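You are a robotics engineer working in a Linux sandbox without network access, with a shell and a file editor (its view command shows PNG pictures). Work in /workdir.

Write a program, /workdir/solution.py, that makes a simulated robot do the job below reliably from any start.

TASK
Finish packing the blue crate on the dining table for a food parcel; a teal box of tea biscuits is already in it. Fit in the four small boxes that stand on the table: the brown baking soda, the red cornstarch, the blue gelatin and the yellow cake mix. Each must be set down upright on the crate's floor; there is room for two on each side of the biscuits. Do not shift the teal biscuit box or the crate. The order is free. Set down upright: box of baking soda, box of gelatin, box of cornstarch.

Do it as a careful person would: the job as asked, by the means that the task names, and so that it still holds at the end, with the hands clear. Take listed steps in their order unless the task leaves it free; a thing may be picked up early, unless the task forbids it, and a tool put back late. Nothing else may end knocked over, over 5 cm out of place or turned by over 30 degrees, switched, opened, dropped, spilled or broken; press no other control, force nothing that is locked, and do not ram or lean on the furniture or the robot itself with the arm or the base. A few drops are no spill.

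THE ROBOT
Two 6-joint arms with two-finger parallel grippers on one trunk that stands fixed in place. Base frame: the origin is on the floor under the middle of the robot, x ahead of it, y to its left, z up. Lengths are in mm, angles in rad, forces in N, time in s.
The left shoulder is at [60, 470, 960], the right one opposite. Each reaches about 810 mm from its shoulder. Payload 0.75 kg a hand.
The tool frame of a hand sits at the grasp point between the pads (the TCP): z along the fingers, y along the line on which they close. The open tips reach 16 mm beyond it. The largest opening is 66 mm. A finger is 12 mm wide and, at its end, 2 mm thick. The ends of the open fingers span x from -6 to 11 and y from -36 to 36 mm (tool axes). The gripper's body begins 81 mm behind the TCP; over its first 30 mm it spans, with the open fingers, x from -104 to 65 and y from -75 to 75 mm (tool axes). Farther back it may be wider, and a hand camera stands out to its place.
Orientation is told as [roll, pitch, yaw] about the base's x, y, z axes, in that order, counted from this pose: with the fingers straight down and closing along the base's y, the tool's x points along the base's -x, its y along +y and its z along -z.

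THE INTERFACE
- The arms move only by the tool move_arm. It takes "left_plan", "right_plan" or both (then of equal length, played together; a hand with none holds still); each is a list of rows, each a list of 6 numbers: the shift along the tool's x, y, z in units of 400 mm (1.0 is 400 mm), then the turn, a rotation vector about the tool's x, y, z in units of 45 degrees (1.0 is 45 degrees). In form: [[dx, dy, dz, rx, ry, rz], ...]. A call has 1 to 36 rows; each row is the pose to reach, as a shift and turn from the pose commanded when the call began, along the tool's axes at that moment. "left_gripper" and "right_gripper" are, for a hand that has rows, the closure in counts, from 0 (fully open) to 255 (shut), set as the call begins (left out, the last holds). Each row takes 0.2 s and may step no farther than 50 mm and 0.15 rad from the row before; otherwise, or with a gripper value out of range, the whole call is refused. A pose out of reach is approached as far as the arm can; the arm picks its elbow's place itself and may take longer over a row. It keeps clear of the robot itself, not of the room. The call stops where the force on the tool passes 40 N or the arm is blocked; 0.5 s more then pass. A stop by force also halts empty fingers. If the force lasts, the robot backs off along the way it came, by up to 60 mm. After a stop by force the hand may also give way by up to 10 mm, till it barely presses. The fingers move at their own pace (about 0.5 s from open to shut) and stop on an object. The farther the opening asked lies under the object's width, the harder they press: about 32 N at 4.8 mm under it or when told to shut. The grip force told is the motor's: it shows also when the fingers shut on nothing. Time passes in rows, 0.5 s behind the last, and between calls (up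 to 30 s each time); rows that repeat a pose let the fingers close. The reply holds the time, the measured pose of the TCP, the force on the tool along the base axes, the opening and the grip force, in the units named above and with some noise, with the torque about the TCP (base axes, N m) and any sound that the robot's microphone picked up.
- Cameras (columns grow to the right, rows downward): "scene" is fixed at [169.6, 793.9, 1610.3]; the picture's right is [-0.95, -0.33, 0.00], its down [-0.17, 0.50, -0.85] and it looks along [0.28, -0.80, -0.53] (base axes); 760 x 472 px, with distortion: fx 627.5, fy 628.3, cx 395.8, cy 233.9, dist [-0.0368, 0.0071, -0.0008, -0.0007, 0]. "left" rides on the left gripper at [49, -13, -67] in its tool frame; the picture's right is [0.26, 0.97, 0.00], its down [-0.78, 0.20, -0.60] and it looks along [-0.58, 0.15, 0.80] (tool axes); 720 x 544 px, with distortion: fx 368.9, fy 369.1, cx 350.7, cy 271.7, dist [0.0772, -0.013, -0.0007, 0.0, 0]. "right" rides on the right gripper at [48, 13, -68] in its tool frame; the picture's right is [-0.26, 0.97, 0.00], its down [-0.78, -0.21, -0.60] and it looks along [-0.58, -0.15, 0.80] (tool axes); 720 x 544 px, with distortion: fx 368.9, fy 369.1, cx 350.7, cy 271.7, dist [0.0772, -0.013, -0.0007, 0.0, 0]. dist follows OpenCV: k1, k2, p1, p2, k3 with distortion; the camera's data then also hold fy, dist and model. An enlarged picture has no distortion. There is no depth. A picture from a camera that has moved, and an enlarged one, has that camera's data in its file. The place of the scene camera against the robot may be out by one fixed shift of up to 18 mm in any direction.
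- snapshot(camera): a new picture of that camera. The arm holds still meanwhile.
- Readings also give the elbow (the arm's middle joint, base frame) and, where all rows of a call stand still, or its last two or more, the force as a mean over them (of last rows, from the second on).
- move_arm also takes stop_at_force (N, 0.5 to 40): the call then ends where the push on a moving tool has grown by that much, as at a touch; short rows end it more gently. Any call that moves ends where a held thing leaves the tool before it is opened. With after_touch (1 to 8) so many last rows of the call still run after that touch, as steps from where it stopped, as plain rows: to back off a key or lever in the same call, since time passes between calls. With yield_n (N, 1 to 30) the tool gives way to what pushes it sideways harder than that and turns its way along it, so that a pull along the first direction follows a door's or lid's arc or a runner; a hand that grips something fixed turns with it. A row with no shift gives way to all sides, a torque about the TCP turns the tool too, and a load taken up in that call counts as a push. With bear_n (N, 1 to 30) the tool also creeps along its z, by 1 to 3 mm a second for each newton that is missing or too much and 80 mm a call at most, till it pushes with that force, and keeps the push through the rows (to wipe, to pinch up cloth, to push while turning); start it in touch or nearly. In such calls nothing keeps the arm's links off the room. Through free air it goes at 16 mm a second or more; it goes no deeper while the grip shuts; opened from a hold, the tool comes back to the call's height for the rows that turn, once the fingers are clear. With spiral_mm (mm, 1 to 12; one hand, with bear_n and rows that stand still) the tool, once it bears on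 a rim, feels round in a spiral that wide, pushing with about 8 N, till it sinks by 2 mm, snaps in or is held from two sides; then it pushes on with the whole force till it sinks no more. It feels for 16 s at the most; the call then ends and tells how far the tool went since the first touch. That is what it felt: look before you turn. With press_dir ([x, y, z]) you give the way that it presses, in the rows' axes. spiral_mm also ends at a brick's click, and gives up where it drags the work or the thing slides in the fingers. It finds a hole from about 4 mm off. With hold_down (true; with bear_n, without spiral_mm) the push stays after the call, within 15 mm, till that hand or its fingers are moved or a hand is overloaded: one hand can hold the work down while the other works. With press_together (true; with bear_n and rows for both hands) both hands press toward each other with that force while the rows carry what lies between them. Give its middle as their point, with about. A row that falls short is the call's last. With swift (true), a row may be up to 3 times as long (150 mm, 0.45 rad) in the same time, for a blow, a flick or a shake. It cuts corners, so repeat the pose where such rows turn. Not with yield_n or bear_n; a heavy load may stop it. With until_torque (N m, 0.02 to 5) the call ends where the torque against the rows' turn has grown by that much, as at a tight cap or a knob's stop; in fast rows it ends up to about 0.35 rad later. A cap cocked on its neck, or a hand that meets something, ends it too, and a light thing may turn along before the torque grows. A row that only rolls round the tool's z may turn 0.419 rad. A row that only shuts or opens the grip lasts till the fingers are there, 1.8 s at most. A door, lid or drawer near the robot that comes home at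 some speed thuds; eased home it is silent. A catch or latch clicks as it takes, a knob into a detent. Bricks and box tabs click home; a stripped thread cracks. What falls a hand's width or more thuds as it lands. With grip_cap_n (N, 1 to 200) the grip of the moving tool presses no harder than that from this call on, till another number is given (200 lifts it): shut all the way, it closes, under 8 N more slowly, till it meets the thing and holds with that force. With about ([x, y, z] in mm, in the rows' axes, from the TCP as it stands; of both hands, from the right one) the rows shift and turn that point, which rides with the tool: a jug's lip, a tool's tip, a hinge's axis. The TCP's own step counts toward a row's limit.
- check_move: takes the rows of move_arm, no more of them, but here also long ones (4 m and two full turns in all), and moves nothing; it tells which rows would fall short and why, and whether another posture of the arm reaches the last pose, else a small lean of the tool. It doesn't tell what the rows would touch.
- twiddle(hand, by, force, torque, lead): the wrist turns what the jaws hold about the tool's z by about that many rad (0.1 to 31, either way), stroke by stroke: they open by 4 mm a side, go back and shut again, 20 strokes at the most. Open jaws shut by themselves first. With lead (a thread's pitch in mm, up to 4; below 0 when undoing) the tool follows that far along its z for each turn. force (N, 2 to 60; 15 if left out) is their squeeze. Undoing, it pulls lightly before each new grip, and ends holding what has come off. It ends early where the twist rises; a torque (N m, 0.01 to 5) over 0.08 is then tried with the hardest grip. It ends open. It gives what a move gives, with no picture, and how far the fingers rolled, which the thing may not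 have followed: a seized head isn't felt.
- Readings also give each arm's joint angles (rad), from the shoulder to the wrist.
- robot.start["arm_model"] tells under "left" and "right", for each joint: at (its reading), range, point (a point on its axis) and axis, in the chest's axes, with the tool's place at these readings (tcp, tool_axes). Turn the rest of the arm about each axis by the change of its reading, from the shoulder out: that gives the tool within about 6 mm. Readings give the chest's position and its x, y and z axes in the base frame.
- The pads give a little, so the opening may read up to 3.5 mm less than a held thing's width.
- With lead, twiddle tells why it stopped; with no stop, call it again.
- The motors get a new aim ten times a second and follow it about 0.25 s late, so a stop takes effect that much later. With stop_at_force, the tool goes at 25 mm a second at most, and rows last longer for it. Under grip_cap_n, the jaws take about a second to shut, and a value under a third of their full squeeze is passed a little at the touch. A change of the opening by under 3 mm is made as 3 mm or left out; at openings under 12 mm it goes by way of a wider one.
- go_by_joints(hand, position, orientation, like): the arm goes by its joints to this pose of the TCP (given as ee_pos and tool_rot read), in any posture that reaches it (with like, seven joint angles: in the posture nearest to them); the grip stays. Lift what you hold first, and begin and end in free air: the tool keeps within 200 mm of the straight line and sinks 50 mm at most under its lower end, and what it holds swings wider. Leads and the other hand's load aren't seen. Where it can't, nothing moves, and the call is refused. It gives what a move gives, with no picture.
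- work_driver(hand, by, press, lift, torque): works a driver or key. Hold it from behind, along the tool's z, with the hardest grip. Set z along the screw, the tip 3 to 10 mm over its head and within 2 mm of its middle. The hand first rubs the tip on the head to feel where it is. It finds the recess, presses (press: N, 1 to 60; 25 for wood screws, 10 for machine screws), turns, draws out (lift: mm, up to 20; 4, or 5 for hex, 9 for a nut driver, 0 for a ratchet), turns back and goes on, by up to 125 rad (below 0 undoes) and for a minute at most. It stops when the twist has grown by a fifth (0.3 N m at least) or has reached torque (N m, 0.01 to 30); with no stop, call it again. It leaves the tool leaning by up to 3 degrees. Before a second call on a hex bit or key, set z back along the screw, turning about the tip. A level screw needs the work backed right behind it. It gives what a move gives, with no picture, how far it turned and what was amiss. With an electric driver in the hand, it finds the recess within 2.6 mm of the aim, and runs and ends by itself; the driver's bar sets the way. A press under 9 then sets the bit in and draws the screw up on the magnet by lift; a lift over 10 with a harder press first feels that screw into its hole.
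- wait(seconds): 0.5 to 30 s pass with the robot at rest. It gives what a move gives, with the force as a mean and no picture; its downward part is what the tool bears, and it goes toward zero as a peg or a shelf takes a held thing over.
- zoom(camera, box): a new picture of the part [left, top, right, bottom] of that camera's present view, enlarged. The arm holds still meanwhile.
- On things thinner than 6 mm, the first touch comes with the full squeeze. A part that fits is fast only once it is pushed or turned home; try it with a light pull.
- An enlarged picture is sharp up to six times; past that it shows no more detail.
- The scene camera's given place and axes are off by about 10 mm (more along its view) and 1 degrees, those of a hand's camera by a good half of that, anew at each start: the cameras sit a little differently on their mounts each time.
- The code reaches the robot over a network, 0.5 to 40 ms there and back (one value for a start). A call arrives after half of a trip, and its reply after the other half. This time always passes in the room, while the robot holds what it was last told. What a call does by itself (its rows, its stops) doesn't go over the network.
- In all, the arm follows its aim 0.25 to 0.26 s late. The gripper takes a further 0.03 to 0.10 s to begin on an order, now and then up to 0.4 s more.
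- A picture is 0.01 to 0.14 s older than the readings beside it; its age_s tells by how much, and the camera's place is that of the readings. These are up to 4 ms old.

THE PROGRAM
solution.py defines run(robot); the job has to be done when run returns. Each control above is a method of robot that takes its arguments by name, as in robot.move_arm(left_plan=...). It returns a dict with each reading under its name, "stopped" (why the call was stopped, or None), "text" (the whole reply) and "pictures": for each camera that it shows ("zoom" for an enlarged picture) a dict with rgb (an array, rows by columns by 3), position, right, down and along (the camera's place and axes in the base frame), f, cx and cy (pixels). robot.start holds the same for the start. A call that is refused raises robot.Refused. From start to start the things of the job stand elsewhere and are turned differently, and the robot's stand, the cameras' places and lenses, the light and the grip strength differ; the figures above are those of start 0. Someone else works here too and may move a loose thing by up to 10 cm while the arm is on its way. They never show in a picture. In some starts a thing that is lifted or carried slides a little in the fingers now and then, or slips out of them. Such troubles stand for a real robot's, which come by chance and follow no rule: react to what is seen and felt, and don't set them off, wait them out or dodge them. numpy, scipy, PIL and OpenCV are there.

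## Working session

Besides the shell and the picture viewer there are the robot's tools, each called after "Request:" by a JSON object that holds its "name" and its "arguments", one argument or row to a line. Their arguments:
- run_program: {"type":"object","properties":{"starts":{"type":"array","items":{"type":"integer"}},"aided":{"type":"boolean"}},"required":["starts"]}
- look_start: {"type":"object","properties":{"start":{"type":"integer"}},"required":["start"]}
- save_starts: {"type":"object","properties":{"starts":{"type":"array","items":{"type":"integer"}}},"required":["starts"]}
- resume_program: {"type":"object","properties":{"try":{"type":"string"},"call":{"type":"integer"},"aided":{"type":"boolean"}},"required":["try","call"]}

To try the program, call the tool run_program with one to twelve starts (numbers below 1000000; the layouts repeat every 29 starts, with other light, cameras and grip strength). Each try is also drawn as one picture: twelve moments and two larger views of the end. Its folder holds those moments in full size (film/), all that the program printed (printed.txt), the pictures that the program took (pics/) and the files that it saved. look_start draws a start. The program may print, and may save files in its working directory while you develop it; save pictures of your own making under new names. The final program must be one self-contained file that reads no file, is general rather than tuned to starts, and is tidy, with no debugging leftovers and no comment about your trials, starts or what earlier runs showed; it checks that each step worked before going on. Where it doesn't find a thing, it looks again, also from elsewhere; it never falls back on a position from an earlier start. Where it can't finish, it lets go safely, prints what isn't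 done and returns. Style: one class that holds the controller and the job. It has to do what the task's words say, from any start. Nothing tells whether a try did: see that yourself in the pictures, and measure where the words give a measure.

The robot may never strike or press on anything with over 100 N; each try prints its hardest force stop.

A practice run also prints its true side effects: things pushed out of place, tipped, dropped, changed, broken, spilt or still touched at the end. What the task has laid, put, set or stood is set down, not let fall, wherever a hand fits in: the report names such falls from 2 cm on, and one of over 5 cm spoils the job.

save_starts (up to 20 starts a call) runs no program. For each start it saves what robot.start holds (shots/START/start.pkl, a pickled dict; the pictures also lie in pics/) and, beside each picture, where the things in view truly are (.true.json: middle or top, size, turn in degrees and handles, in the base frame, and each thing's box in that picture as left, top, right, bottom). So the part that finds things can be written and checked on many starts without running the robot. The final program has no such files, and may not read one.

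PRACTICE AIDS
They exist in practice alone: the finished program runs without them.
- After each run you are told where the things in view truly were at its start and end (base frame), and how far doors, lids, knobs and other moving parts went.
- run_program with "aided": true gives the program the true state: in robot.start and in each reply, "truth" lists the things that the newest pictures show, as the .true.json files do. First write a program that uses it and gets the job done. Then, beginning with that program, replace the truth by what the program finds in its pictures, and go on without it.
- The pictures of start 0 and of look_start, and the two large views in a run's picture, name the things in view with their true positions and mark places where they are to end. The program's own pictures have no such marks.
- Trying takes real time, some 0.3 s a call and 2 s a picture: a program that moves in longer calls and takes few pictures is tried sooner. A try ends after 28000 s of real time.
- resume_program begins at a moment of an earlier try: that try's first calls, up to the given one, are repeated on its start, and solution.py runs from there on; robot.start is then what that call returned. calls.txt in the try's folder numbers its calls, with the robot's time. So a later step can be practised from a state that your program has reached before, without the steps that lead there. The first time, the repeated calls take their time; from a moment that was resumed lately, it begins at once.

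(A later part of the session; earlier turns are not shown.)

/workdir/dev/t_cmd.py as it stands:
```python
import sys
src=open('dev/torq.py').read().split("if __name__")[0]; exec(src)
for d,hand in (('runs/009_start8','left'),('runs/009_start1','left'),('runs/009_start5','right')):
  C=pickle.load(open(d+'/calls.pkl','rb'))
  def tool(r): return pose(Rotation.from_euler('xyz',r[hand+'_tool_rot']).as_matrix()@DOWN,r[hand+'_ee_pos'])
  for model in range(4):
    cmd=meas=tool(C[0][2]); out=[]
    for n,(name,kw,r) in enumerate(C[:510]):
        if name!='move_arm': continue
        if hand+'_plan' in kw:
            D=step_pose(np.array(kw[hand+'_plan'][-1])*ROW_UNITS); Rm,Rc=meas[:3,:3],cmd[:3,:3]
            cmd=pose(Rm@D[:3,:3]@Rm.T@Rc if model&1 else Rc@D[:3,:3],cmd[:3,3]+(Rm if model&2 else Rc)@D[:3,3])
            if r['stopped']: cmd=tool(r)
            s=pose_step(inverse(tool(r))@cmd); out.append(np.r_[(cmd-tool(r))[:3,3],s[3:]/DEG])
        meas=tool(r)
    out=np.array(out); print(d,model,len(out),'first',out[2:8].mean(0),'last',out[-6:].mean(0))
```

Request:
{"name": "run_program", "arguments": {
  "starts": [0,1,4,5,6,7,9,10,12,38],
  "aided": true
}}

```text
start 0: the program ran to its end; ended at 272 s after 153 calls; force stops 0; side effects: none; picture: runs/010_start0/film.png
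truly, at the start (base frame, mm): box of baking soda middle [757.0, -353.0, 825.0], turned -129.0 degrees; recycling crate middle [580.0, -100.0, 805.0], turned 0.0 degrees; box of gelatin middle [650.0, 120.0, 825.0], turned 0.0 degrees; box of cornstarch middle [447.0, -270.0, 825.0], turned -174.0 degrees; box of cake mix middle [493.0, 76.0, 825.0], turned -87.0 degrees; box of tea biscuits middle [580.0, -100.0, 794.0], turned 90.0 degrees
truly, at the end (base frame, mm): box of baking soda middle [757.0, -353.0, 825.0], turned -129.0 degrees; recycling crate middle [580.0, -100.0, 805.0], turned 0.0 degrees; box of gelatin middle [650.0, 120.0, 825.0], turned 0.0 degrees; box of cornstarch middle [456.0, -270.0, 825.0], turned -175.0 degrees; box of cake mix middle [499.0, 62.0, 825.0], turned -87.0 degrees
truly, parts that move: near table leaf slides from 0 (shut) to 300 (open) mm: 0 at the start, 0 to 0 on the way, 0 at the end; far table leaf slides from 0 (shut) to 300 (open) mm: 0 at the start, 0 to 0 on the way, 0 at the end
cake mix left 5: 43.9@6.6 slid -2,-2 w 43.9 | 7: 44.2@5.0 slid -1,-2 w 44.2 | 9: 44.1@5.9 slid -1,-0 w 44.1 | 11: 43.7@9.1 slid 1,1 w 43.7 | 13: 43.4@11.6 slid -3,-3 w 43.4 | 15: 43.2@14.7 slid -1,-1 w 43.0
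cornstarch right 5: 44.6@6.5 slid -1,-2 w 44.6 | 7: 44.5@7.9 slid -0,0 w 44.5 | 9: 44.5@8.7 slid -0,0 w 44.5 | 11: 44.5@8.9 slid -0,0 w 44.5

start 1: the program ran to its end; ended at 275 s after 156 calls; force stops 0; side effects: none; picture: runs/010_start1/film.png
truly, at the start (base frame, mm): box of baking soda middle [660.0, -422.0, 825.0], turned -172.0 degrees; recycling crate middle [580.0, -100.0, 805.0], turned 0.0 degrees; box of gelatin middle [593.0, 213.0, 825.0], turned -174.0 degrees; box of cornstarch middle [472.0, -318.0, 825.0], turned -90.0 degrees; box of cake mix middle [483.0, 165.0, 825.0], turned -167.0 degrees; box of tea biscuits middle [580.0, -100.0, 794.0], turned 90.0 degrees
truly, at the end (base frame, mm): box of baking soda middle [660.0, -422.0, 825.0], turned -172.0 degrees; recycling crate middle [580.0, -100.0, 805.0], turned 0.0 degrees; box of gelatin middle [593.0, 213.0, 825.0], turned -174.0 degrees; box of cornstarch middle [479.0, -316.0, 825.0], turned -91.0 degrees; box of cake mix middle [498.0, 160.0, 825.0], turned -167.0 degrees
truly, parts that move: near table leaf slides from 0 (shut) to 300 (open) mm: 0 at the start, 0 to 0 on the way, 0 at the end; far table leaf slides from 0 (shut) to 300 (open) mm: 0 at the start, 0 to 0 on the way, 0 at the end
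cake mix left 5: 44.0@6.1 slid -2,-2 w 44.0 | 7: 44.0@6.2 slid -0,0 w 44.0 | 9: 44.0@6.1 slid -0,-1 w 44.0 | 11: 43.7@8.7 slid 1,1 w 43.7 | 13: 43.7@10.3 slid -1,-1 w 43.7 | 15: 42.9@14.6 slid -1,-1 w 42.9
cornstarch right 5: 44.4@6.6 slid -2,-2 w 44.4 | 7: 44.4@8.3 slid 0,-0 w 44.4 | 9: 44.8@7.8 slid -0,1 w 44.4 | 11: 44.4@8.9 slid 0,-0 w 44.4

start 4: the program ran to its end; ended at 284 s after 160 calls; force stops 0; side effects: none; picture: runs/010_start4/film.png
truly, at the start (base frame, mm): box of baking soda middle [720.0, -262.0, 825.0], turned 6.0 degrees; recycling crate middle [530.0, 0.0, 805.0], turned 0.0 degrees; box of gelatin middle [619.0, 215.0, 825.0], turned -82.0 degrees; box of cornstarch middle [424.0, -268.0, 825.0], turned 179.0 degrees; box of cake mix middle [476.0, 176.0, 825.0], turned 13.0 degrees; box of tea biscuits middle [530.0, 0.0, 794.0], turned 90.0 degrees
truly, at the end (base frame, mm): box of baking soda middle [720.0, -262.0, 825.0], turned 6.0 degrees; recycling crate middle [530.0, 0.0, 805.0], turned 0.0 degrees; box of gelatin middle [619.0, 215.0, 825.0], turned -82.0 degrees; box of cornstarch middle [439.0, -271.0, 825.0], turned 178.0 degrees; box of cake mix middle [491.0, 168.0, 825.0], turned 13.0 degrees
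cake mix left 5: 44.0@7.7 slid -1,-1 w 44.0 | 7: 44.0@6.4 slid -0,0 w 44.0 | 9: 44.0@5.6 slid -1,-1 w 44.0 | 11: 43.6@9.1 slid -2,-2 w 43.6 | 13: 43.6@9.9 slid 0,-0 w 43.6 | 15: 43.2@15.4 slid -0,-0 w 43.2
cornstarch right 5: 44.8@6.9 slid 0,0 w 44.8 | 7: 44.8@7.6 slid 1,0 w 44.4 | 9: 44.4@8.5 slid 0,-0 w 44.4 | 11: 44.4@8.9 slid 2,2 w 44.4

start 5: the program ran to its end; ended at 260 s after 151 calls; force stops 0; side effects: none; picture: runs/010_start5/film.png
truly, at the start (base frame, mm): box of baking soda middle [582.0, -362.0, 825.0], turned -18.0 degrees; recycling crate middle [530.0, -150.0, 805.0], turned 0.0 degrees; box of gelatin middle [600.0, 70.0, 825.0], turned 0.0 degrees; box of cornstarch middle [458.0, -343.0, 825.0], turned 50.0 degrees; box of cake mix middle [429.0, 112.0, 825.0], turned 0.0 degrees; box of tea biscuits middle [530.0, -150.0, 794.0], turned 90.0 degrees
truly, at the end (base frame, mm): box of baking soda middle [582.0, -362.0, 825.0], turned -18.0 degrees; recycling crate middle [530.0, -150.0, 805.0], turned 0.0 degrees; box of gelatin middle [600.0, 70.0, 825.0], turned 0.0 degrees; box of cornstarch middle [456.0, -337.0, 825.0], turned 50.0 degrees; box of cake mix middle [434.0, 104.0, 825.0], turned -1.0 degrees; box of tea biscuits middle [530.0, -150.0, 794.0], turned 90.0 degrees
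truly, parts that move: near table leaf slides from 0 (shut) to 300 (open) mm: 0 at the start, 0 to 0 on the way, 0 at the end
cake mix left 5: 44.4@5.8 slid -3,-4 w 44.1 | 7: 44.4@5.7 slid 1,1 w 44.1 | 9: 44.1@7.4 slid -0,-0 w 44.1 | 11: 43.8@9.8 slid -1,-1 w 43.8 | 13: 43.5@12.0 LOST | 15: 43.5@12.4 slid -1,-1 w 43.5
cornstarch right 5: 44.7@4.3 slid 29,30 w 44.7 | 7: 44.7@5.0 slid -2,-2 w 44.7 | 9: 44.4@8.1 slid -1,3 w 44.4 | 11: 44.4@10.2 slid -0,5 w 44.4

start 6: the program ran to its end; ended at 275 s after 152 calls; force stops 0; side effects: none; picture: runs/010_start6/film.png
truly, at the start (base frame, mm): box of baking soda middle [600.0, -370.0, 825.0], turned 0.0 degrees; recycling crate middle [530.0, -150.0, 805.0], turned 0.0 degrees; box of gelatin middle [654.0, 154.0, 825.0], turned 128.0 degrees; box of cornstarch middle [485.0, -361.0, 825.0], turned -78.0 degrees; box of cake mix middle [402.0, 56.0, 825.0], turned -178.0 degrees; box of tea biscuits middle [530.0, -150.0, 794.0], turned 90.0 degrees
truly, at the end (base frame, mm): box of baking soda middle [600.0, -370.0, 825.0], turned 0.0 degrees; recycling crate middle [530.0, -150.0, 805.0], turned 0.0 degrees; box of gelatin middle [654.0, 154.0, 825.0], turned 128.0 degrees; box of cornstarch middle [492.0, -356.0, 825.0], turned -77.0 degrees; box of cake mix middle [420.0, 47.0, 825.0], turned -178.0 degrees; box of tea biscuits middle [530.0, -150.0, 794.0], turned 90.0 degrees
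truly, parts that move: near table leaf slides from 0 (shut) to 300 (open) mm: 0 at the start, 0 to 0 on the way, 0 at the end
cake mix left 5: 44.1@6.0 slid -2,-2 w 43.9 | 7: 43.9@7.1 slid -1,-0 w 43.9 | 9: 43.9@6.5 slid -2,-1 w 43.9 | 11: 43.6@8.8 slid -1,0 w 43.6 | 13: 43.4@11.2 slid -1,-1 w 43.4 | 15: 43.2@15.1 slid -2,-1 w 43.2
cornstarch right 5: 44.6@6.3 slid -1,-2 w 44.6 | 7: 44.6@7.4 slid -0,-0 w 44.5 | 9: 44.5@7.9 slid -0,0 w 44.5 | 11: 44.5@9.0 slid 0,-0 w 44.5

start 7: the program ran to its end; ended at 269 s after 157 calls; force stops 0; side effects: none; picture: runs/010_start7/film.png
truly, at the start (base frame, mm): box of baking soda middle [674.0, -316.0, 825.0], turned -85.0 degrees; recycling crate middle [530.0, -150.0, 805.0], turned 0.0 degrees; box of gelatin middle [581.0, 32.0, 825.0], turned 99.0 degrees; box of cornstarch middle [442.0, -350.0, 825.0], turned 0.0 degrees; box of cake mix middle [416.0, 78.0, 825.0], turned -40.0 degrees; box of tea biscuits middle [530.0, -150.0, 794.0], turned 90.0 degrees
truly, at the end (base frame, mm): box of baking soda middle [674.0, -316.0, 825.0], turned -85.0 degrees; recycling crate middle [530.0, -150.0, 805.0], turned 0.0 degrees; box of gelatin middle [581.0, 32.0, 825.0], turned 99.0 degrees; box of cornstarch middle [448.0, -342.0, 825.0], turned 0.0 degrees; box of cake mix middle [420.0, 67.0, 825.0], turned -39.0 degrees; box of tea biscuits middle [530.0, -150.0, 794.0], turned 90.0 degrees
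cake mix left 5: 44.2@6.2 slid 20,20 w 44.2 | 7: 44.2@6.0 slid 0,0 w 44.2 | 9: 44.2@7.4 slid -0,-0 w 44.2 | 11: 43.8@8.6 slid 1,7 w 43.8 | 13: 43.8@11.7 LOST | 15: 43.8@14.7 slid -1,-1 w 43.8
cornstarch right 5: 44.5@6.1 slid -3,-2 w 44.5 | 7: 44.5@7.5 slid 0,0 w 44.5 | 9: 44.5@7.8 slid 26,26 w 44.5 | 11: 44.5@8.7 slid -2,-2 w 44.5

start 9: the program ran to its end; ended at 258 s after 153 calls; force stops 0; side effects: none; picture: runs/010_start9/film.png
truly, at the start (base frame, mm): box of baking soda middle [681.0, -362.0, 825.0], turned -161.0 degrees; recycling crate middle [530.0, -150.0, 805.0], turned 0.0 degrees; box of gelatin middle [600.0, 70.0, 825.0], turned 0.0 degrees; box of cornstarch middle [424.0, -381.0, 825.0], turned -2.0 degrees; box of cake mix middle [427.0, 113.0, 825.0], turned 133.0 degrees; box of tea biscuits middle [530.0, -150.0, 794.0], turned 90.0 degrees
truly, at the end (base frame, mm): box of baking soda middle [681.0, -362.0, 825.0], turned -161.0 degrees; recycling crate middle [530.0, -150.0, 805.0], turned 0.0 degrees; box of gelatin middle [600.0, 70.0, 825.0], turned 0.0 degrees; box of cornstarch middle [432.0, -378.0, 825.0], turned -3.0 degrees; box of cake mix middle [422.0, 119.0, 825.0], turned 136.0 degrees; box of tea biscuits middle [530.0, -150.0, 794.0], turned 90.0 degrees
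truly, parts that move: near table leaf slides from 0 (shut) to 300 (open) mm: 0 at the start, 0 to 0 on the way, 0 at the end
cake mix left 5: 44.1@5.6 slid 29,29 w 43.8 | 7: 44.1@6.1 slid 0,9 w 43.8 | 9: 43.8@6.4 slid -0,-1 w 43.8 | 11: 43.4@8.8 LOST | 13: 43.8@12.0 slid -0,0 w 43.8 | 15: 43.4@14.2 slid -0,-0 w 43.4
cornstarch right 5: 44.4@5.8 LOST | 7: 44.4@8.0 slid -2,-2 w 44.4 | 9: 44.4@7.6 slid -1,-1 w 44.4 | 11: 44.4@9.3 slid 0,0 w 44.4

start 10: the program ran to its end; ended at 277 s after 163 calls; force stops 0; side effects: none; picture: runs/010_start10/film.png
truly, at the start (base frame, mm): box of baking soda middle [650.0, -270.0, 825.0], turned 0.0 degrees; recycling crate middle [580.0, -50.0, 805.0], turned 0.0 degrees; box of gelatin middle [686.0, 168.0, 825.0], turned -53.0 degrees; box of cornstarch middle [500.0, -270.0, 825.0], turned 0.0 degrees; box of cake mix middle [561.0, 262.0, 825.0], turned 143.0 degrees
truly, at the end (base frame, mm): box of baking soda middle [650.0, -270.0, 825.0], turned 0.0 degrees; recycling crate middle [580.0, -50.0, 805.0], turned 0.0 degrees; box of gelatin middle [686.0, 168.0, 825.0], turned -53.0 degrees; box of cornstarch middle [510.0, -270.0, 825.0], turned 0.0 degrees; box of cake mix middle [574.0, 237.0, 825.0], turned 143.0 degrees
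truly, parts that move: far table leaf slides from 0 (shut) to 300 (open) mm: 0 at the start, 0 to 0 on the way, 0 at the end; near table leaf slides from 0 (shut) to 300 (open) mm: 0 at the start, 0 to 0 on the way, 0 at the end
cake mix left 5: 44.0@4.8 slid -3,-2 w 44.0 | 7: 44.8@5.1 slid 1,0 w 44.4 | 9: 44.0@7.7 slid 0,-0 w 44.0 | 11: 43.7@9.7 slid -1,-0 w 43.7 | 13: 43.3@11.8 slid 0,0 w 43.3 | 15: 42.9@15.2 slid 0,-1 w 42.9
cornstarch right 5: 44.8@5.9 slid -1,-1 w 44.4 | 7: 44.4@6.1 slid -0,0 w 44.4 | 9: 44.4@7.3 slid 0,0 w 44.4 | 11: 44.4@9.5 slid 0,0 w 44.4

start 12: the program ran to its end; ended at 268 s after 156 calls; force stops 0; side effects: none; picture: runs/010_start12/film.png
truly, at the start (base frame, mm): box of baking soda middle [695.0, -345.0, 825.0], turned -161.0 degrees; recycling crate middle [530.0, -100.0, 805.0], turned 0.0 degrees; box of gelatin middle [600.0, 120.0, 825.0], turned 0.0 degrees; box of cornstarch middle [398.0, -262.0, 825.0], turned 106.0 degrees; box of cake mix middle [450.0, 120.0, 825.0], turned 0.0 degrees; box of tea biscuits middle [530.0, -100.0, 794.0], turned 90.0 degrees
truly, at the end (base frame, mm): box of baking soda middle [695.0, -345.0, 825.0], turned -161.0 degrees; recycling crate middle [530.0, -100.0, 805.0], turned 0.0 degrees; box of gelatin middle [600.0, 120.0, 825.0], turned 0.0 degrees; box of cornstarch middle [407.0, -262.0, 825.0], turned 106.0 degrees; box of cake mix middle [455.0, 115.0, 825.0], turned 0.0 degrees; box of tea biscuits middle [530.0, -100.0, 794.0], turned 90.0 degrees
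truly, parts that move: near table leaf slides from 0 (shut) to 300 (open) mm: 0 at the start, 0 to 0 on the way, 0 at the end
cake mix left 5: 44.2@6.1 slid -2,-2 w 44.2 | 7: 44.2@7.2 slid 1,-0 w 44.2 | 9: 44.2@6.5 slid -1,-1 w 44.2 | 11: 43.8@9.2 slid 1,0 w 43.8 | 13: 43.5@11.8 slid -0,0 w 43.5 | 15: 43.5@12.5 slid 1,0 w 43.5
cornstarch right 5: 44.5@7.3 slid -2,-2 w 44.5 | 7: 44.5@8.4 slid -0,-1 w 44.5 | 9: 44.5@7.8 slid -0,-1 w 44.5 | 11: 44.5@9.8 slid -1,-1 w 44.5

start 38: the program ran to its end; ended at 191 s after 102 calls; force stops 0; side effects: box tipped; box on the floor; box was dropped, not set down; picture: runs/010_start38/film.png
truly, at the start (base frame, mm): box of baking soda middle [681.0, -362.0, 825.0], turned -161.0 degrees; recycling crate middle [530.0, -150.0, 805.0], turned 0.0 degrees; box of gelatin middle [600.0, 70.0, 825.0], turned 0.0 degrees; box of cornstarch middle [424.0, -381.0, 825.0], turned -2.0 degrees; box of cake mix middle [427.0, 113.0, 825.0], turned 133.0 degrees; box of tea biscuits middle [530.0, -150.0, 794.0], turned 90.0 degrees
truly, at the end (base frame, mm): box of baking soda middle [681.0, -362.0, 825.0], turned -161.0 degrees; recycling crate middle [530.0, -150.0, 805.0], turned 0.0 degrees; box of gelatin middle [600.0, 70.0, 825.0], turned 0.0 degrees; box of cornstarch middle [422.0, -375.0, 825.0], turned -2.0 degrees; box of cake mix middle [284.0, 254.0, 22.0], turned 77.0 degrees; box of tea biscuits middle [530.0, -150.0, 794.0], turned 90.0 degrees
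cake mix left 5: 44.1@4.8 LOST | 7: 43.9@6.9 LOST | toppled
cornstarch right 5: 44.5@6.8 slid 26,27 w 44.7 | 7: 44.5@7.3 slid -1,-1 w 44.5 | 9: 44.6@6.0 slid 4,4 w 44.5 | 11: 44.5@9.2 slid 0,-0 w 44.5
```

View /workdir/runs/010_start38/film.png

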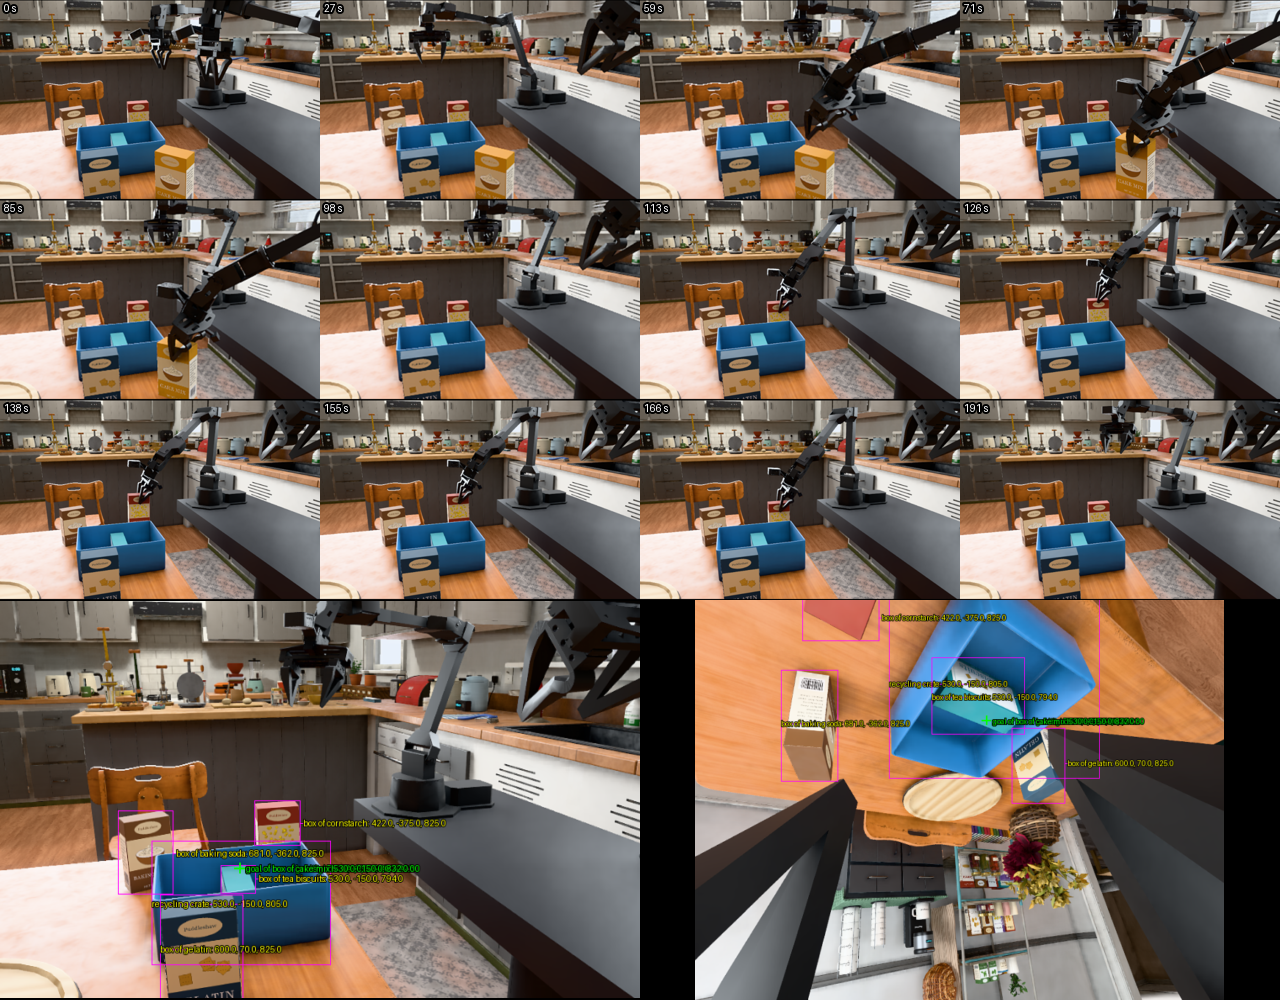

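```bash
cd /workdir; sed -n 24,50p runs/010_start38/calls.txt | cut -c1-220
```

```text
24 63.5 s zoom
25 64.5 s move_arm
26 64.5 s snapshot
27 68.5 s move_arm
28 70.0 s move_arm
29 71.2 s move_arm
30 71.2 s snapshot
31 74.2 s move_arm
32 75.6 s move_arm
33 75.6 s snapshot
34 78.5 s move_arm
35 79.5 s move_arm
36 79.5 s snapshot
37 83.7 s move_arm
38 85.2 s move_arm
39 86.1 s move_arm
40 86.2 s snapshot
41 90.6 s move_arm
42 92.1 s move_arm
43 92.1 s snapshot
44 98.5 s move_arm
45 100.2 s move_arm
46 104.5 s move_arm
47 108.7 s move_arm
48 108.7 s zoom
49 108.8 s zoom
50 108.8 s snapshot
```

```bash
cd /workdir; sed -i 's/        meas=tool(r)/        if r["stopped"] and model==1: cmd=tool(r)\n        meas=tool(r)/; s/if model&1 else/if 0 else/; s/range(4)/range(2)/' dev/t_cmd.py; python dev/t_cmd.py; python - <<'E'
import cv2,numpy as np
d='runs/009_start1/'
ims=[cv2.resize(cv2.imread(d+f),(640,460)) for f in ('ov326_scene.jpg','ov327_left.jpg','ov328_right.jpg','ov330_left.jpg')]
cv2.imwrite('/tmp/m.jpg',np.vstack([np.hstack(ims[:2]),np.hstack(ims[2:])]))
E
```

```text
runs/009_start8 0 40 first [-0.4 -3.5  1.5 -0.7  0.6  0.6] last [ 15.5  -8.7 -22.3   3.4   5.   -3.4]
runs/009_start8 1 40 first [-1.  -2.5  2.1 -0.5  0.3  0.6] last [ 0.5 -0.4  0.   0.1  0.   0. ]
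runs/009_start1 0 77 first [ 0.4 -2.7  1.4 -0.6  0.5  0.5] last [ -5.6  -0.7 -15.3   0.7   2.7  -0.9]
runs/009_start1 1 77 first [ 0.4 -2.7  1.4 -0.6  0.5  0.5] last [-2.7  0.9 16.4  0.5 -0.9 -1.3]
runs/009_start5 0 108 first [-1.7  1.5  8.9 -0.4 -0.3  0.9] last [-0.2  0.3  3.3 -0.2 -0.3 -0. ]
runs/009_start5 1 108 first [-1.7  1.5  8.9 -0.4 -0.3  0.9] last [-0.2  0.3  3.3 -0.2 -0.3 -0. ]
```

View /tmp/m.jpg

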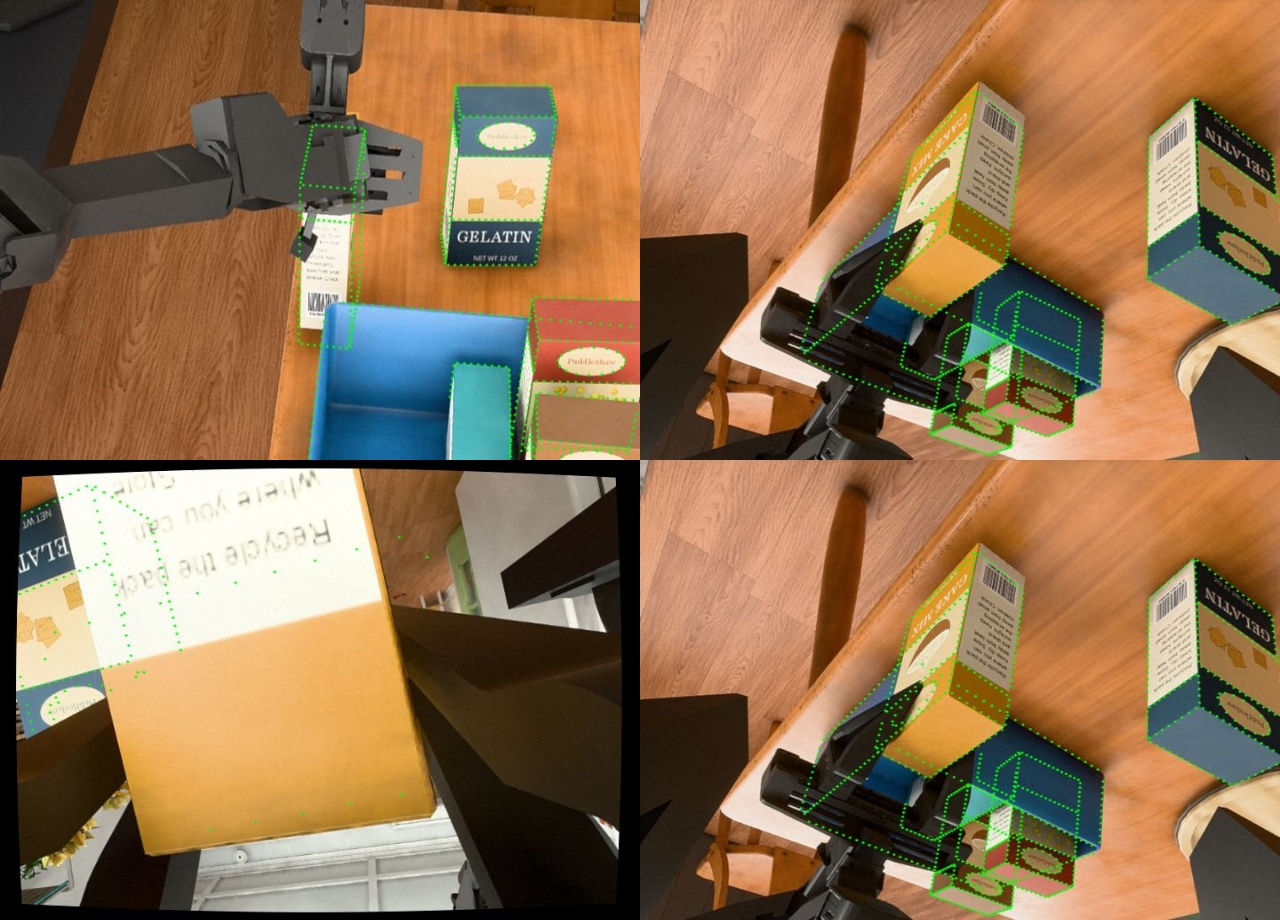

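```bash
cd /workdir && wc -l src/*.py && cat src/a_head.py src/c_arm.py
```

```text
  119 src/a_head.py
  326 src/b_vision.py
  121 src/c_arm.py
  182 src/d_plan.py
  241 src/e_filter.py
  329 src/f_job.py
 1318 total
"""Pack four small boxes upright into the blue crate, two on each side of the biscuits.

The arm's readings and the cameras' given places are too rough for the few millimetres of room in the crate.  So the
edges of the crate, the boxes and the fingers are fitted in every picture, and one Kalman filter keeps the places of
the things together with the errors of the arms and cameras.  All moves are planned and corrected in that estimate.

Lengths are in mm, angles in rad, poses are 4 x 4 matrices in the base frame.
"""
import functools
import itertools
from types import SimpleNamespace as Record

import cv2
import numpy as np
from scipy.spatial import ConvexHull
from scipy.spatial.transform import Rotation

DEG = np.pi / 180
EX, EY, EZ = np.eye(3)
HANDS = ("left", "right")
OTHER = dict(zip(HANDS, HANDS[::-1]))
CAMERAS = ("scene", *HANDS)

# The things: half sizes, and the colours of their print.
BOX = np.array([42.5, 22.5, 70.0])
CRATE = np.array([130.0, 100.0, 50.0])
BISCUITS = np.array([22.5, 75.0, 35.0])
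WALL = 4.0
TABLE_HEIGHT = 755.0
BOXES = {"baking soda": "brown", "cornstarch": "red", "gelatin": "navy", "cake mix": "yellow"}

# Hue and its tolerance in degrees, then the ranges of saturation and value.
COLOURS = {
    "brown": (26, 6, 0.22, 1.0, 0.15, 0.92),
    "red": (8, 8, 0.30, 1.0, 0.20, 1.0),
    "yellow": (37, 6, 0.38, 1.0, 0.40, 1.0),
    "navy": (204, 14, 0.10, 0.75, 0.05, 0.72),
    "pale": (42, 22, 0.0, 0.50, 0.42, 1.0),
    "teal": (181, 9, 0.35, 1.0, 0.25, 1.0),
    "blue": (207, 8, 0.42, 1.0, 0.15, 1.0),
    "dark": (0, 180, 0.0, 1.0, 0.0, 0.40),
    "any": (0, 180, 0.0, 1.0, 0.0, 1.0),
}
COLOUR_NAMES = list(COLOURS)
COLOUR_TABLE = np.array(list(COLOURS.values()), np.float32)
PALE, ANY = COLOUR_NAMES.index("pale"), COLOUR_NAMES.index("any")


# ---------------------------------------------------------------------------------------------------------------------
# Poses


def turn(axis, angle):
    """Rotation matrices about the x, y or z axis (0, 1, 2), for one angle or an array of them."""
    angle = np.asarray(angle, float)
    i, j = (axis + 1) % 3, (axis + 2) % 3
    out = np.zeros(angle.shape + (3, 3))
    out[..., axis, axis] = 1
    out[..., i, i] = out[..., j, j] = np.cos(angle)
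    out[..., j, i] = np.sin(angle)
    out[..., i, j] = -np.sin(angle)
    return out


def pose(rotation=np.eye(3), position=(0, 0, 0)):
    rotation, position = np.asarray(rotation, float), np.asarray(position, float)
    out = np.zeros(np.broadcast_shapes(rotation.shape[:-2], position.shape[:-1]) + (4, 4))
    out[..., :3, :3], out[..., :3, 3], out[..., 3, 3] = rotation, position, 1
    return out


def inverse(p):
    back = np.swapaxes(p[..., :3, :3], -1, -2)
    return pose(back, -(back @ p[..., :3, 3:])[..., 0])


def shifted(p, shift):
    return pose(p[..., :3, :3], p[..., :3, 3] + shift)


def step_pose(step):
    """The pose of a shift and a rotation vector."""
    return pose(Rotation.from_rotvec(step[..., 3:]).as_matrix(), step[..., :3])


def pose_step(p):
    return np.concatenate([p[..., :3, 3], Rotation.from_matrix(p[..., :3, :3]).as_rotvec()], -1)


def carry(p, points):
    """Points (n x 3) of a frame, in the frame that its pose or poses are given in."""
    return points @ np.swapaxes(p[..., :3, :3], -1, -2) + p[..., None, :3, 3]


def blend(start, end, shares):
    """Poses on the straight way from one pose to another."""
    step = np.asarray(shares)[:, None] * pose_step(inverse(start) @ end)
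    return start @ step_pose(step)


def unit(v):
    return v / (np.linalg.norm(v, axis=-1, keepdims=True) + 1e-9)


def wrap(angle, period=2 * np.pi):
    return (angle + period / 2) % period - period / 2


def yaw_of(p):
    return np.arctan2(p[..., 1, 0], p[..., 0, 0])


def tilt_of(p):
    return np.arccos(np.clip(p[..., 2, 2], -1, 1))


def corners(half):
    return np.array(list(itertools.product((-1, 1), repeat=3))) * half



# ---------------------------------------------------------------------------------------------------------------------
# The arms

SHOULDER = {"left": np.array([60.0, 470.0, 960.0]), "right": np.array([60.0, -470.0, 960.0])}
JOINT_SIGN = {"left": np.array([-1, 1, 1, -1, 1, -1]), "right": np.ones(6)}
JOINT_LOW = np.array([-3.054, -1.815, 0.035, -3.054, -1.833, -3.054])
JOINT_HIGH = np.array([3.054, 1.222, 3.107, 3.054, 2.199, 3.054])
UPPER_ARM, FOREARM, HAND = np.array([60.0, 0.0, 300.0]), 300.0, 199.7
FULL_STRETCH = 602.0
DOWN = np.diag([-1.0, 1.0, -1.0])
OPEN, AJAR = 66.0, 55.0
PADS = np.array([3.0, 0.0, 12.0])

# Balls (centre in the tool's frame, radius) that cover a finger, counted from its pad, and the gripper's body.
FINGER_BALLS = np.array([(0, 1.5, 13.5, 3), (6, 1.5, 13.5, 3), (-2, 5, 4, 4), (6, 5, 4, 4), (-5, 8, -8, 6),
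                         (7, 8, -8, 6), (-9, 12, -24, 8), (9, 12, -24, 8)]
                        + [(x, 17, z, 11) for x in (-17, 0, 17) for z in (-42, -60)], float)
BODY_BALLS = np.array([(x, y, -86, 19) for x in (-12, 12) for y in (-57, -28, 0, 28, 57)]
                      + [(54, y, -82, 13) for y in (-13, 13)] + [(35, 0, -95, 18), (-84, 0, -119, 33), (-50, 0, -115, 28)]
                      + [(0, 0, z, 40) for z in (-128, -164, -200)], float)


def tool_axes(heading, lean):
    """Fingers that close level and lean from straight down toward a heading."""
    return turn(2, heading) @ turn(1, -np.asarray(lean)) @ DOWN


def arm_chain(hand, joints):
    """The elbow, the wrist and the tool's pose at these joint angles."""
    q = np.moveaxis(joints, -1, 0)
    upper = turn(2, q[0]) @ turn(1, q[1])
    lower = upper @ turn(1, q[2])
    elbow = SHOULDER[hand] + upper @ UPPER_ARM
    wrist = elbow + lower[..., 2] * FOREARM
    axes = lower @ turn(2, q[3]) @ turn(1, q[4]) @ turn(2, q[5])
    return elbow, wrist, pose(axes, wrist + axes[..., 2] * HAND)


def tool_at(hand, joints):
    return arm_chain(hand, joints)[2]


def joints_for(hand, tool):
    """The joint angles for tool poses, for both ways to bend the wrist, and the stretch from shoulder to wrist."""
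    wrist = tool[..., :3, 3] - HAND * tool[..., :3, 2] - SHOULDER[hand]
    stretch = np.linalg.norm(wrist, axis=-1)
    upper, crank = np.linalg.norm(UPPER_ARM), np.arctan2(UPPER_ARM[0], UPPER_ARM[2])
    span = np.clip(stretch, 100, FULL_STRETCH + 1)
    at_shoulder = np.arccos((upper ** 2 + span ** 2 - FOREARM ** 2) / (2 * upper * span))
    at_elbow = np.arccos((span ** 2 - upper ** 2 - FOREARM ** 2) / (2 * upper * FOREARM))
    waist = np.arctan2(wrist[..., 1], wrist[..., 0])
    lift, bend = np.arccos(wrist[..., 2] / stretch) - at_shoulder - crank, at_elbow + crank
    rest = np.swapaxes(turn(2, waist) @ turn(1, lift + bend), -1, -2) @ tool[..., :3, :3]
    ways = [np.stack([waist, lift, bend, np.arctan2(s * rest[..., 1, 2], s * rest[..., 0, 2]),
                      s * np.arccos(np.clip(rest[..., 2, 2], -1, 1)),
                      np.arctan2(s * rest[..., 2, 1], -s * rest[..., 2, 0])], -1) for s in (1, -1)]
    return np.stack(ways, -2), stretch


def joints_along(hand, tools, joints):
    """The joint angles that follow a row of tool poses without a jump, beginning near these."""
    path = []
    for ways in joints_for(hand, tools)[0]:
        steps = wrap(ways - joints)
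        joints = joints + steps[np.argmin(np.abs(steps).sum(-1))]
        path.append(joints)


def joint_error(hand, joints, goal):
    """The least change of the joints that takes the tool to a pose nearby."""
    tools = tool_at(hand, joints + np.vstack([np.zeros(6), 1e-4 * np.eye(6)]))
    weight = np.array([1, 1, 1, 200, 200, 200])
    jacobian = (pose_step(inverse(tools[0]) @ tools[1:]) * weight).T / 1e-4
    miss = pose_step(inverse(tools[0]) @ goal) * weight
    return np.linalg.solve(jacobian.T @ jacobian + 20 ** 2 * np.eye(6), jacobian.T @ miss)


def joint_lag(hand, joints, way, loaded):
    """How far the command must lie beyond the joints, against weight and friction, as they move this way (-1 to 1)."""
    tips = tool_at(hand, joints + np.vstack([np.zeros(6), 1e-4 * np.eye(6)]))[:, :3, 3]
    strain = (np.linalg.norm((tips[0] - SHOULDER[hand])[:2]) / 700) ** 2
    weight = np.array([0, -0.4 - 0.8 * strain, 0, 0, -0.1, 0]) + loaded * (tips[1:, 2] - tips[0, 2]) / 1e-4 / 850
    friction = np.array([0.13, 0.55 + 0.6 * strain, 0.42, 0.3, 0.35, 0.3])
    return (weight + way * friction) * DEG


def in_short_steps(hand, path, shift):
    """A path of joint angles, with as many more between them as the rows' limits ask."""
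    steps = pose_step(inverse(tool_at(hand, path[:-1])) @ tool_at(hand, path[1:]))
    sizes = np.max([np.linalg.norm(steps[:, :3], axis=-1) / shift, np.linalg.norm(steps[:, 3:], axis=-1) / 0.1,
                    np.abs(np.diff(path, axis=0)).sum(-1) / 0.25], 0)
    return np.concatenate([path[:1]] + [np.linspace(before, after, int(size) + 2)[1:]
                                        for before, after, size in zip(path, path[1:], sizes)])


def joint_room(joints):
    """How far the joints are from the ends of their range.  The shoulder needs less room than the others."""
    return (np.minimum(joints - JOINT_LOW, JOINT_HIGH - joints) * (1, 5, 1, 1, 1, 1)).min(-1)


def hand_balls(width):
    finger = FINGER_BALLS + (0, width / 2, 0, 0)
    return np.concatenate([finger, finger * (1, -1, 1, 1), BODY_BALLS])


def arm_balls(hand, joints, width):
    """The centres and radii of balls that cover the gripper (first) and the arm."""
    elbow, wrist, tool = arm_chain(hand, joints)
    own, shares = hand_balls(width), np.linspace(0, 1, 7)[:-1, None]
    links = [end[..., None, :] * (1 - shares) + start[..., None, :] * shares
             for start, end in ((wrist, elbow), (SHOULDER[hand], elbow))]
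    return np.concatenate([carry(tool, own[:, :3]), *links], -2), np.r_[own[:, 3], np.full(2 * len(shares), 42.0)]


def block_distance(points, place, half):
    """Signed distances of points from a block."""
    beyond = np.abs((points - place[:3, 3]) @ place[:3, :3]) - half
    return np.linalg.norm(np.maximum(beyond, 0), axis=-1) + np.minimum(beyond.max(-1), 0)
```

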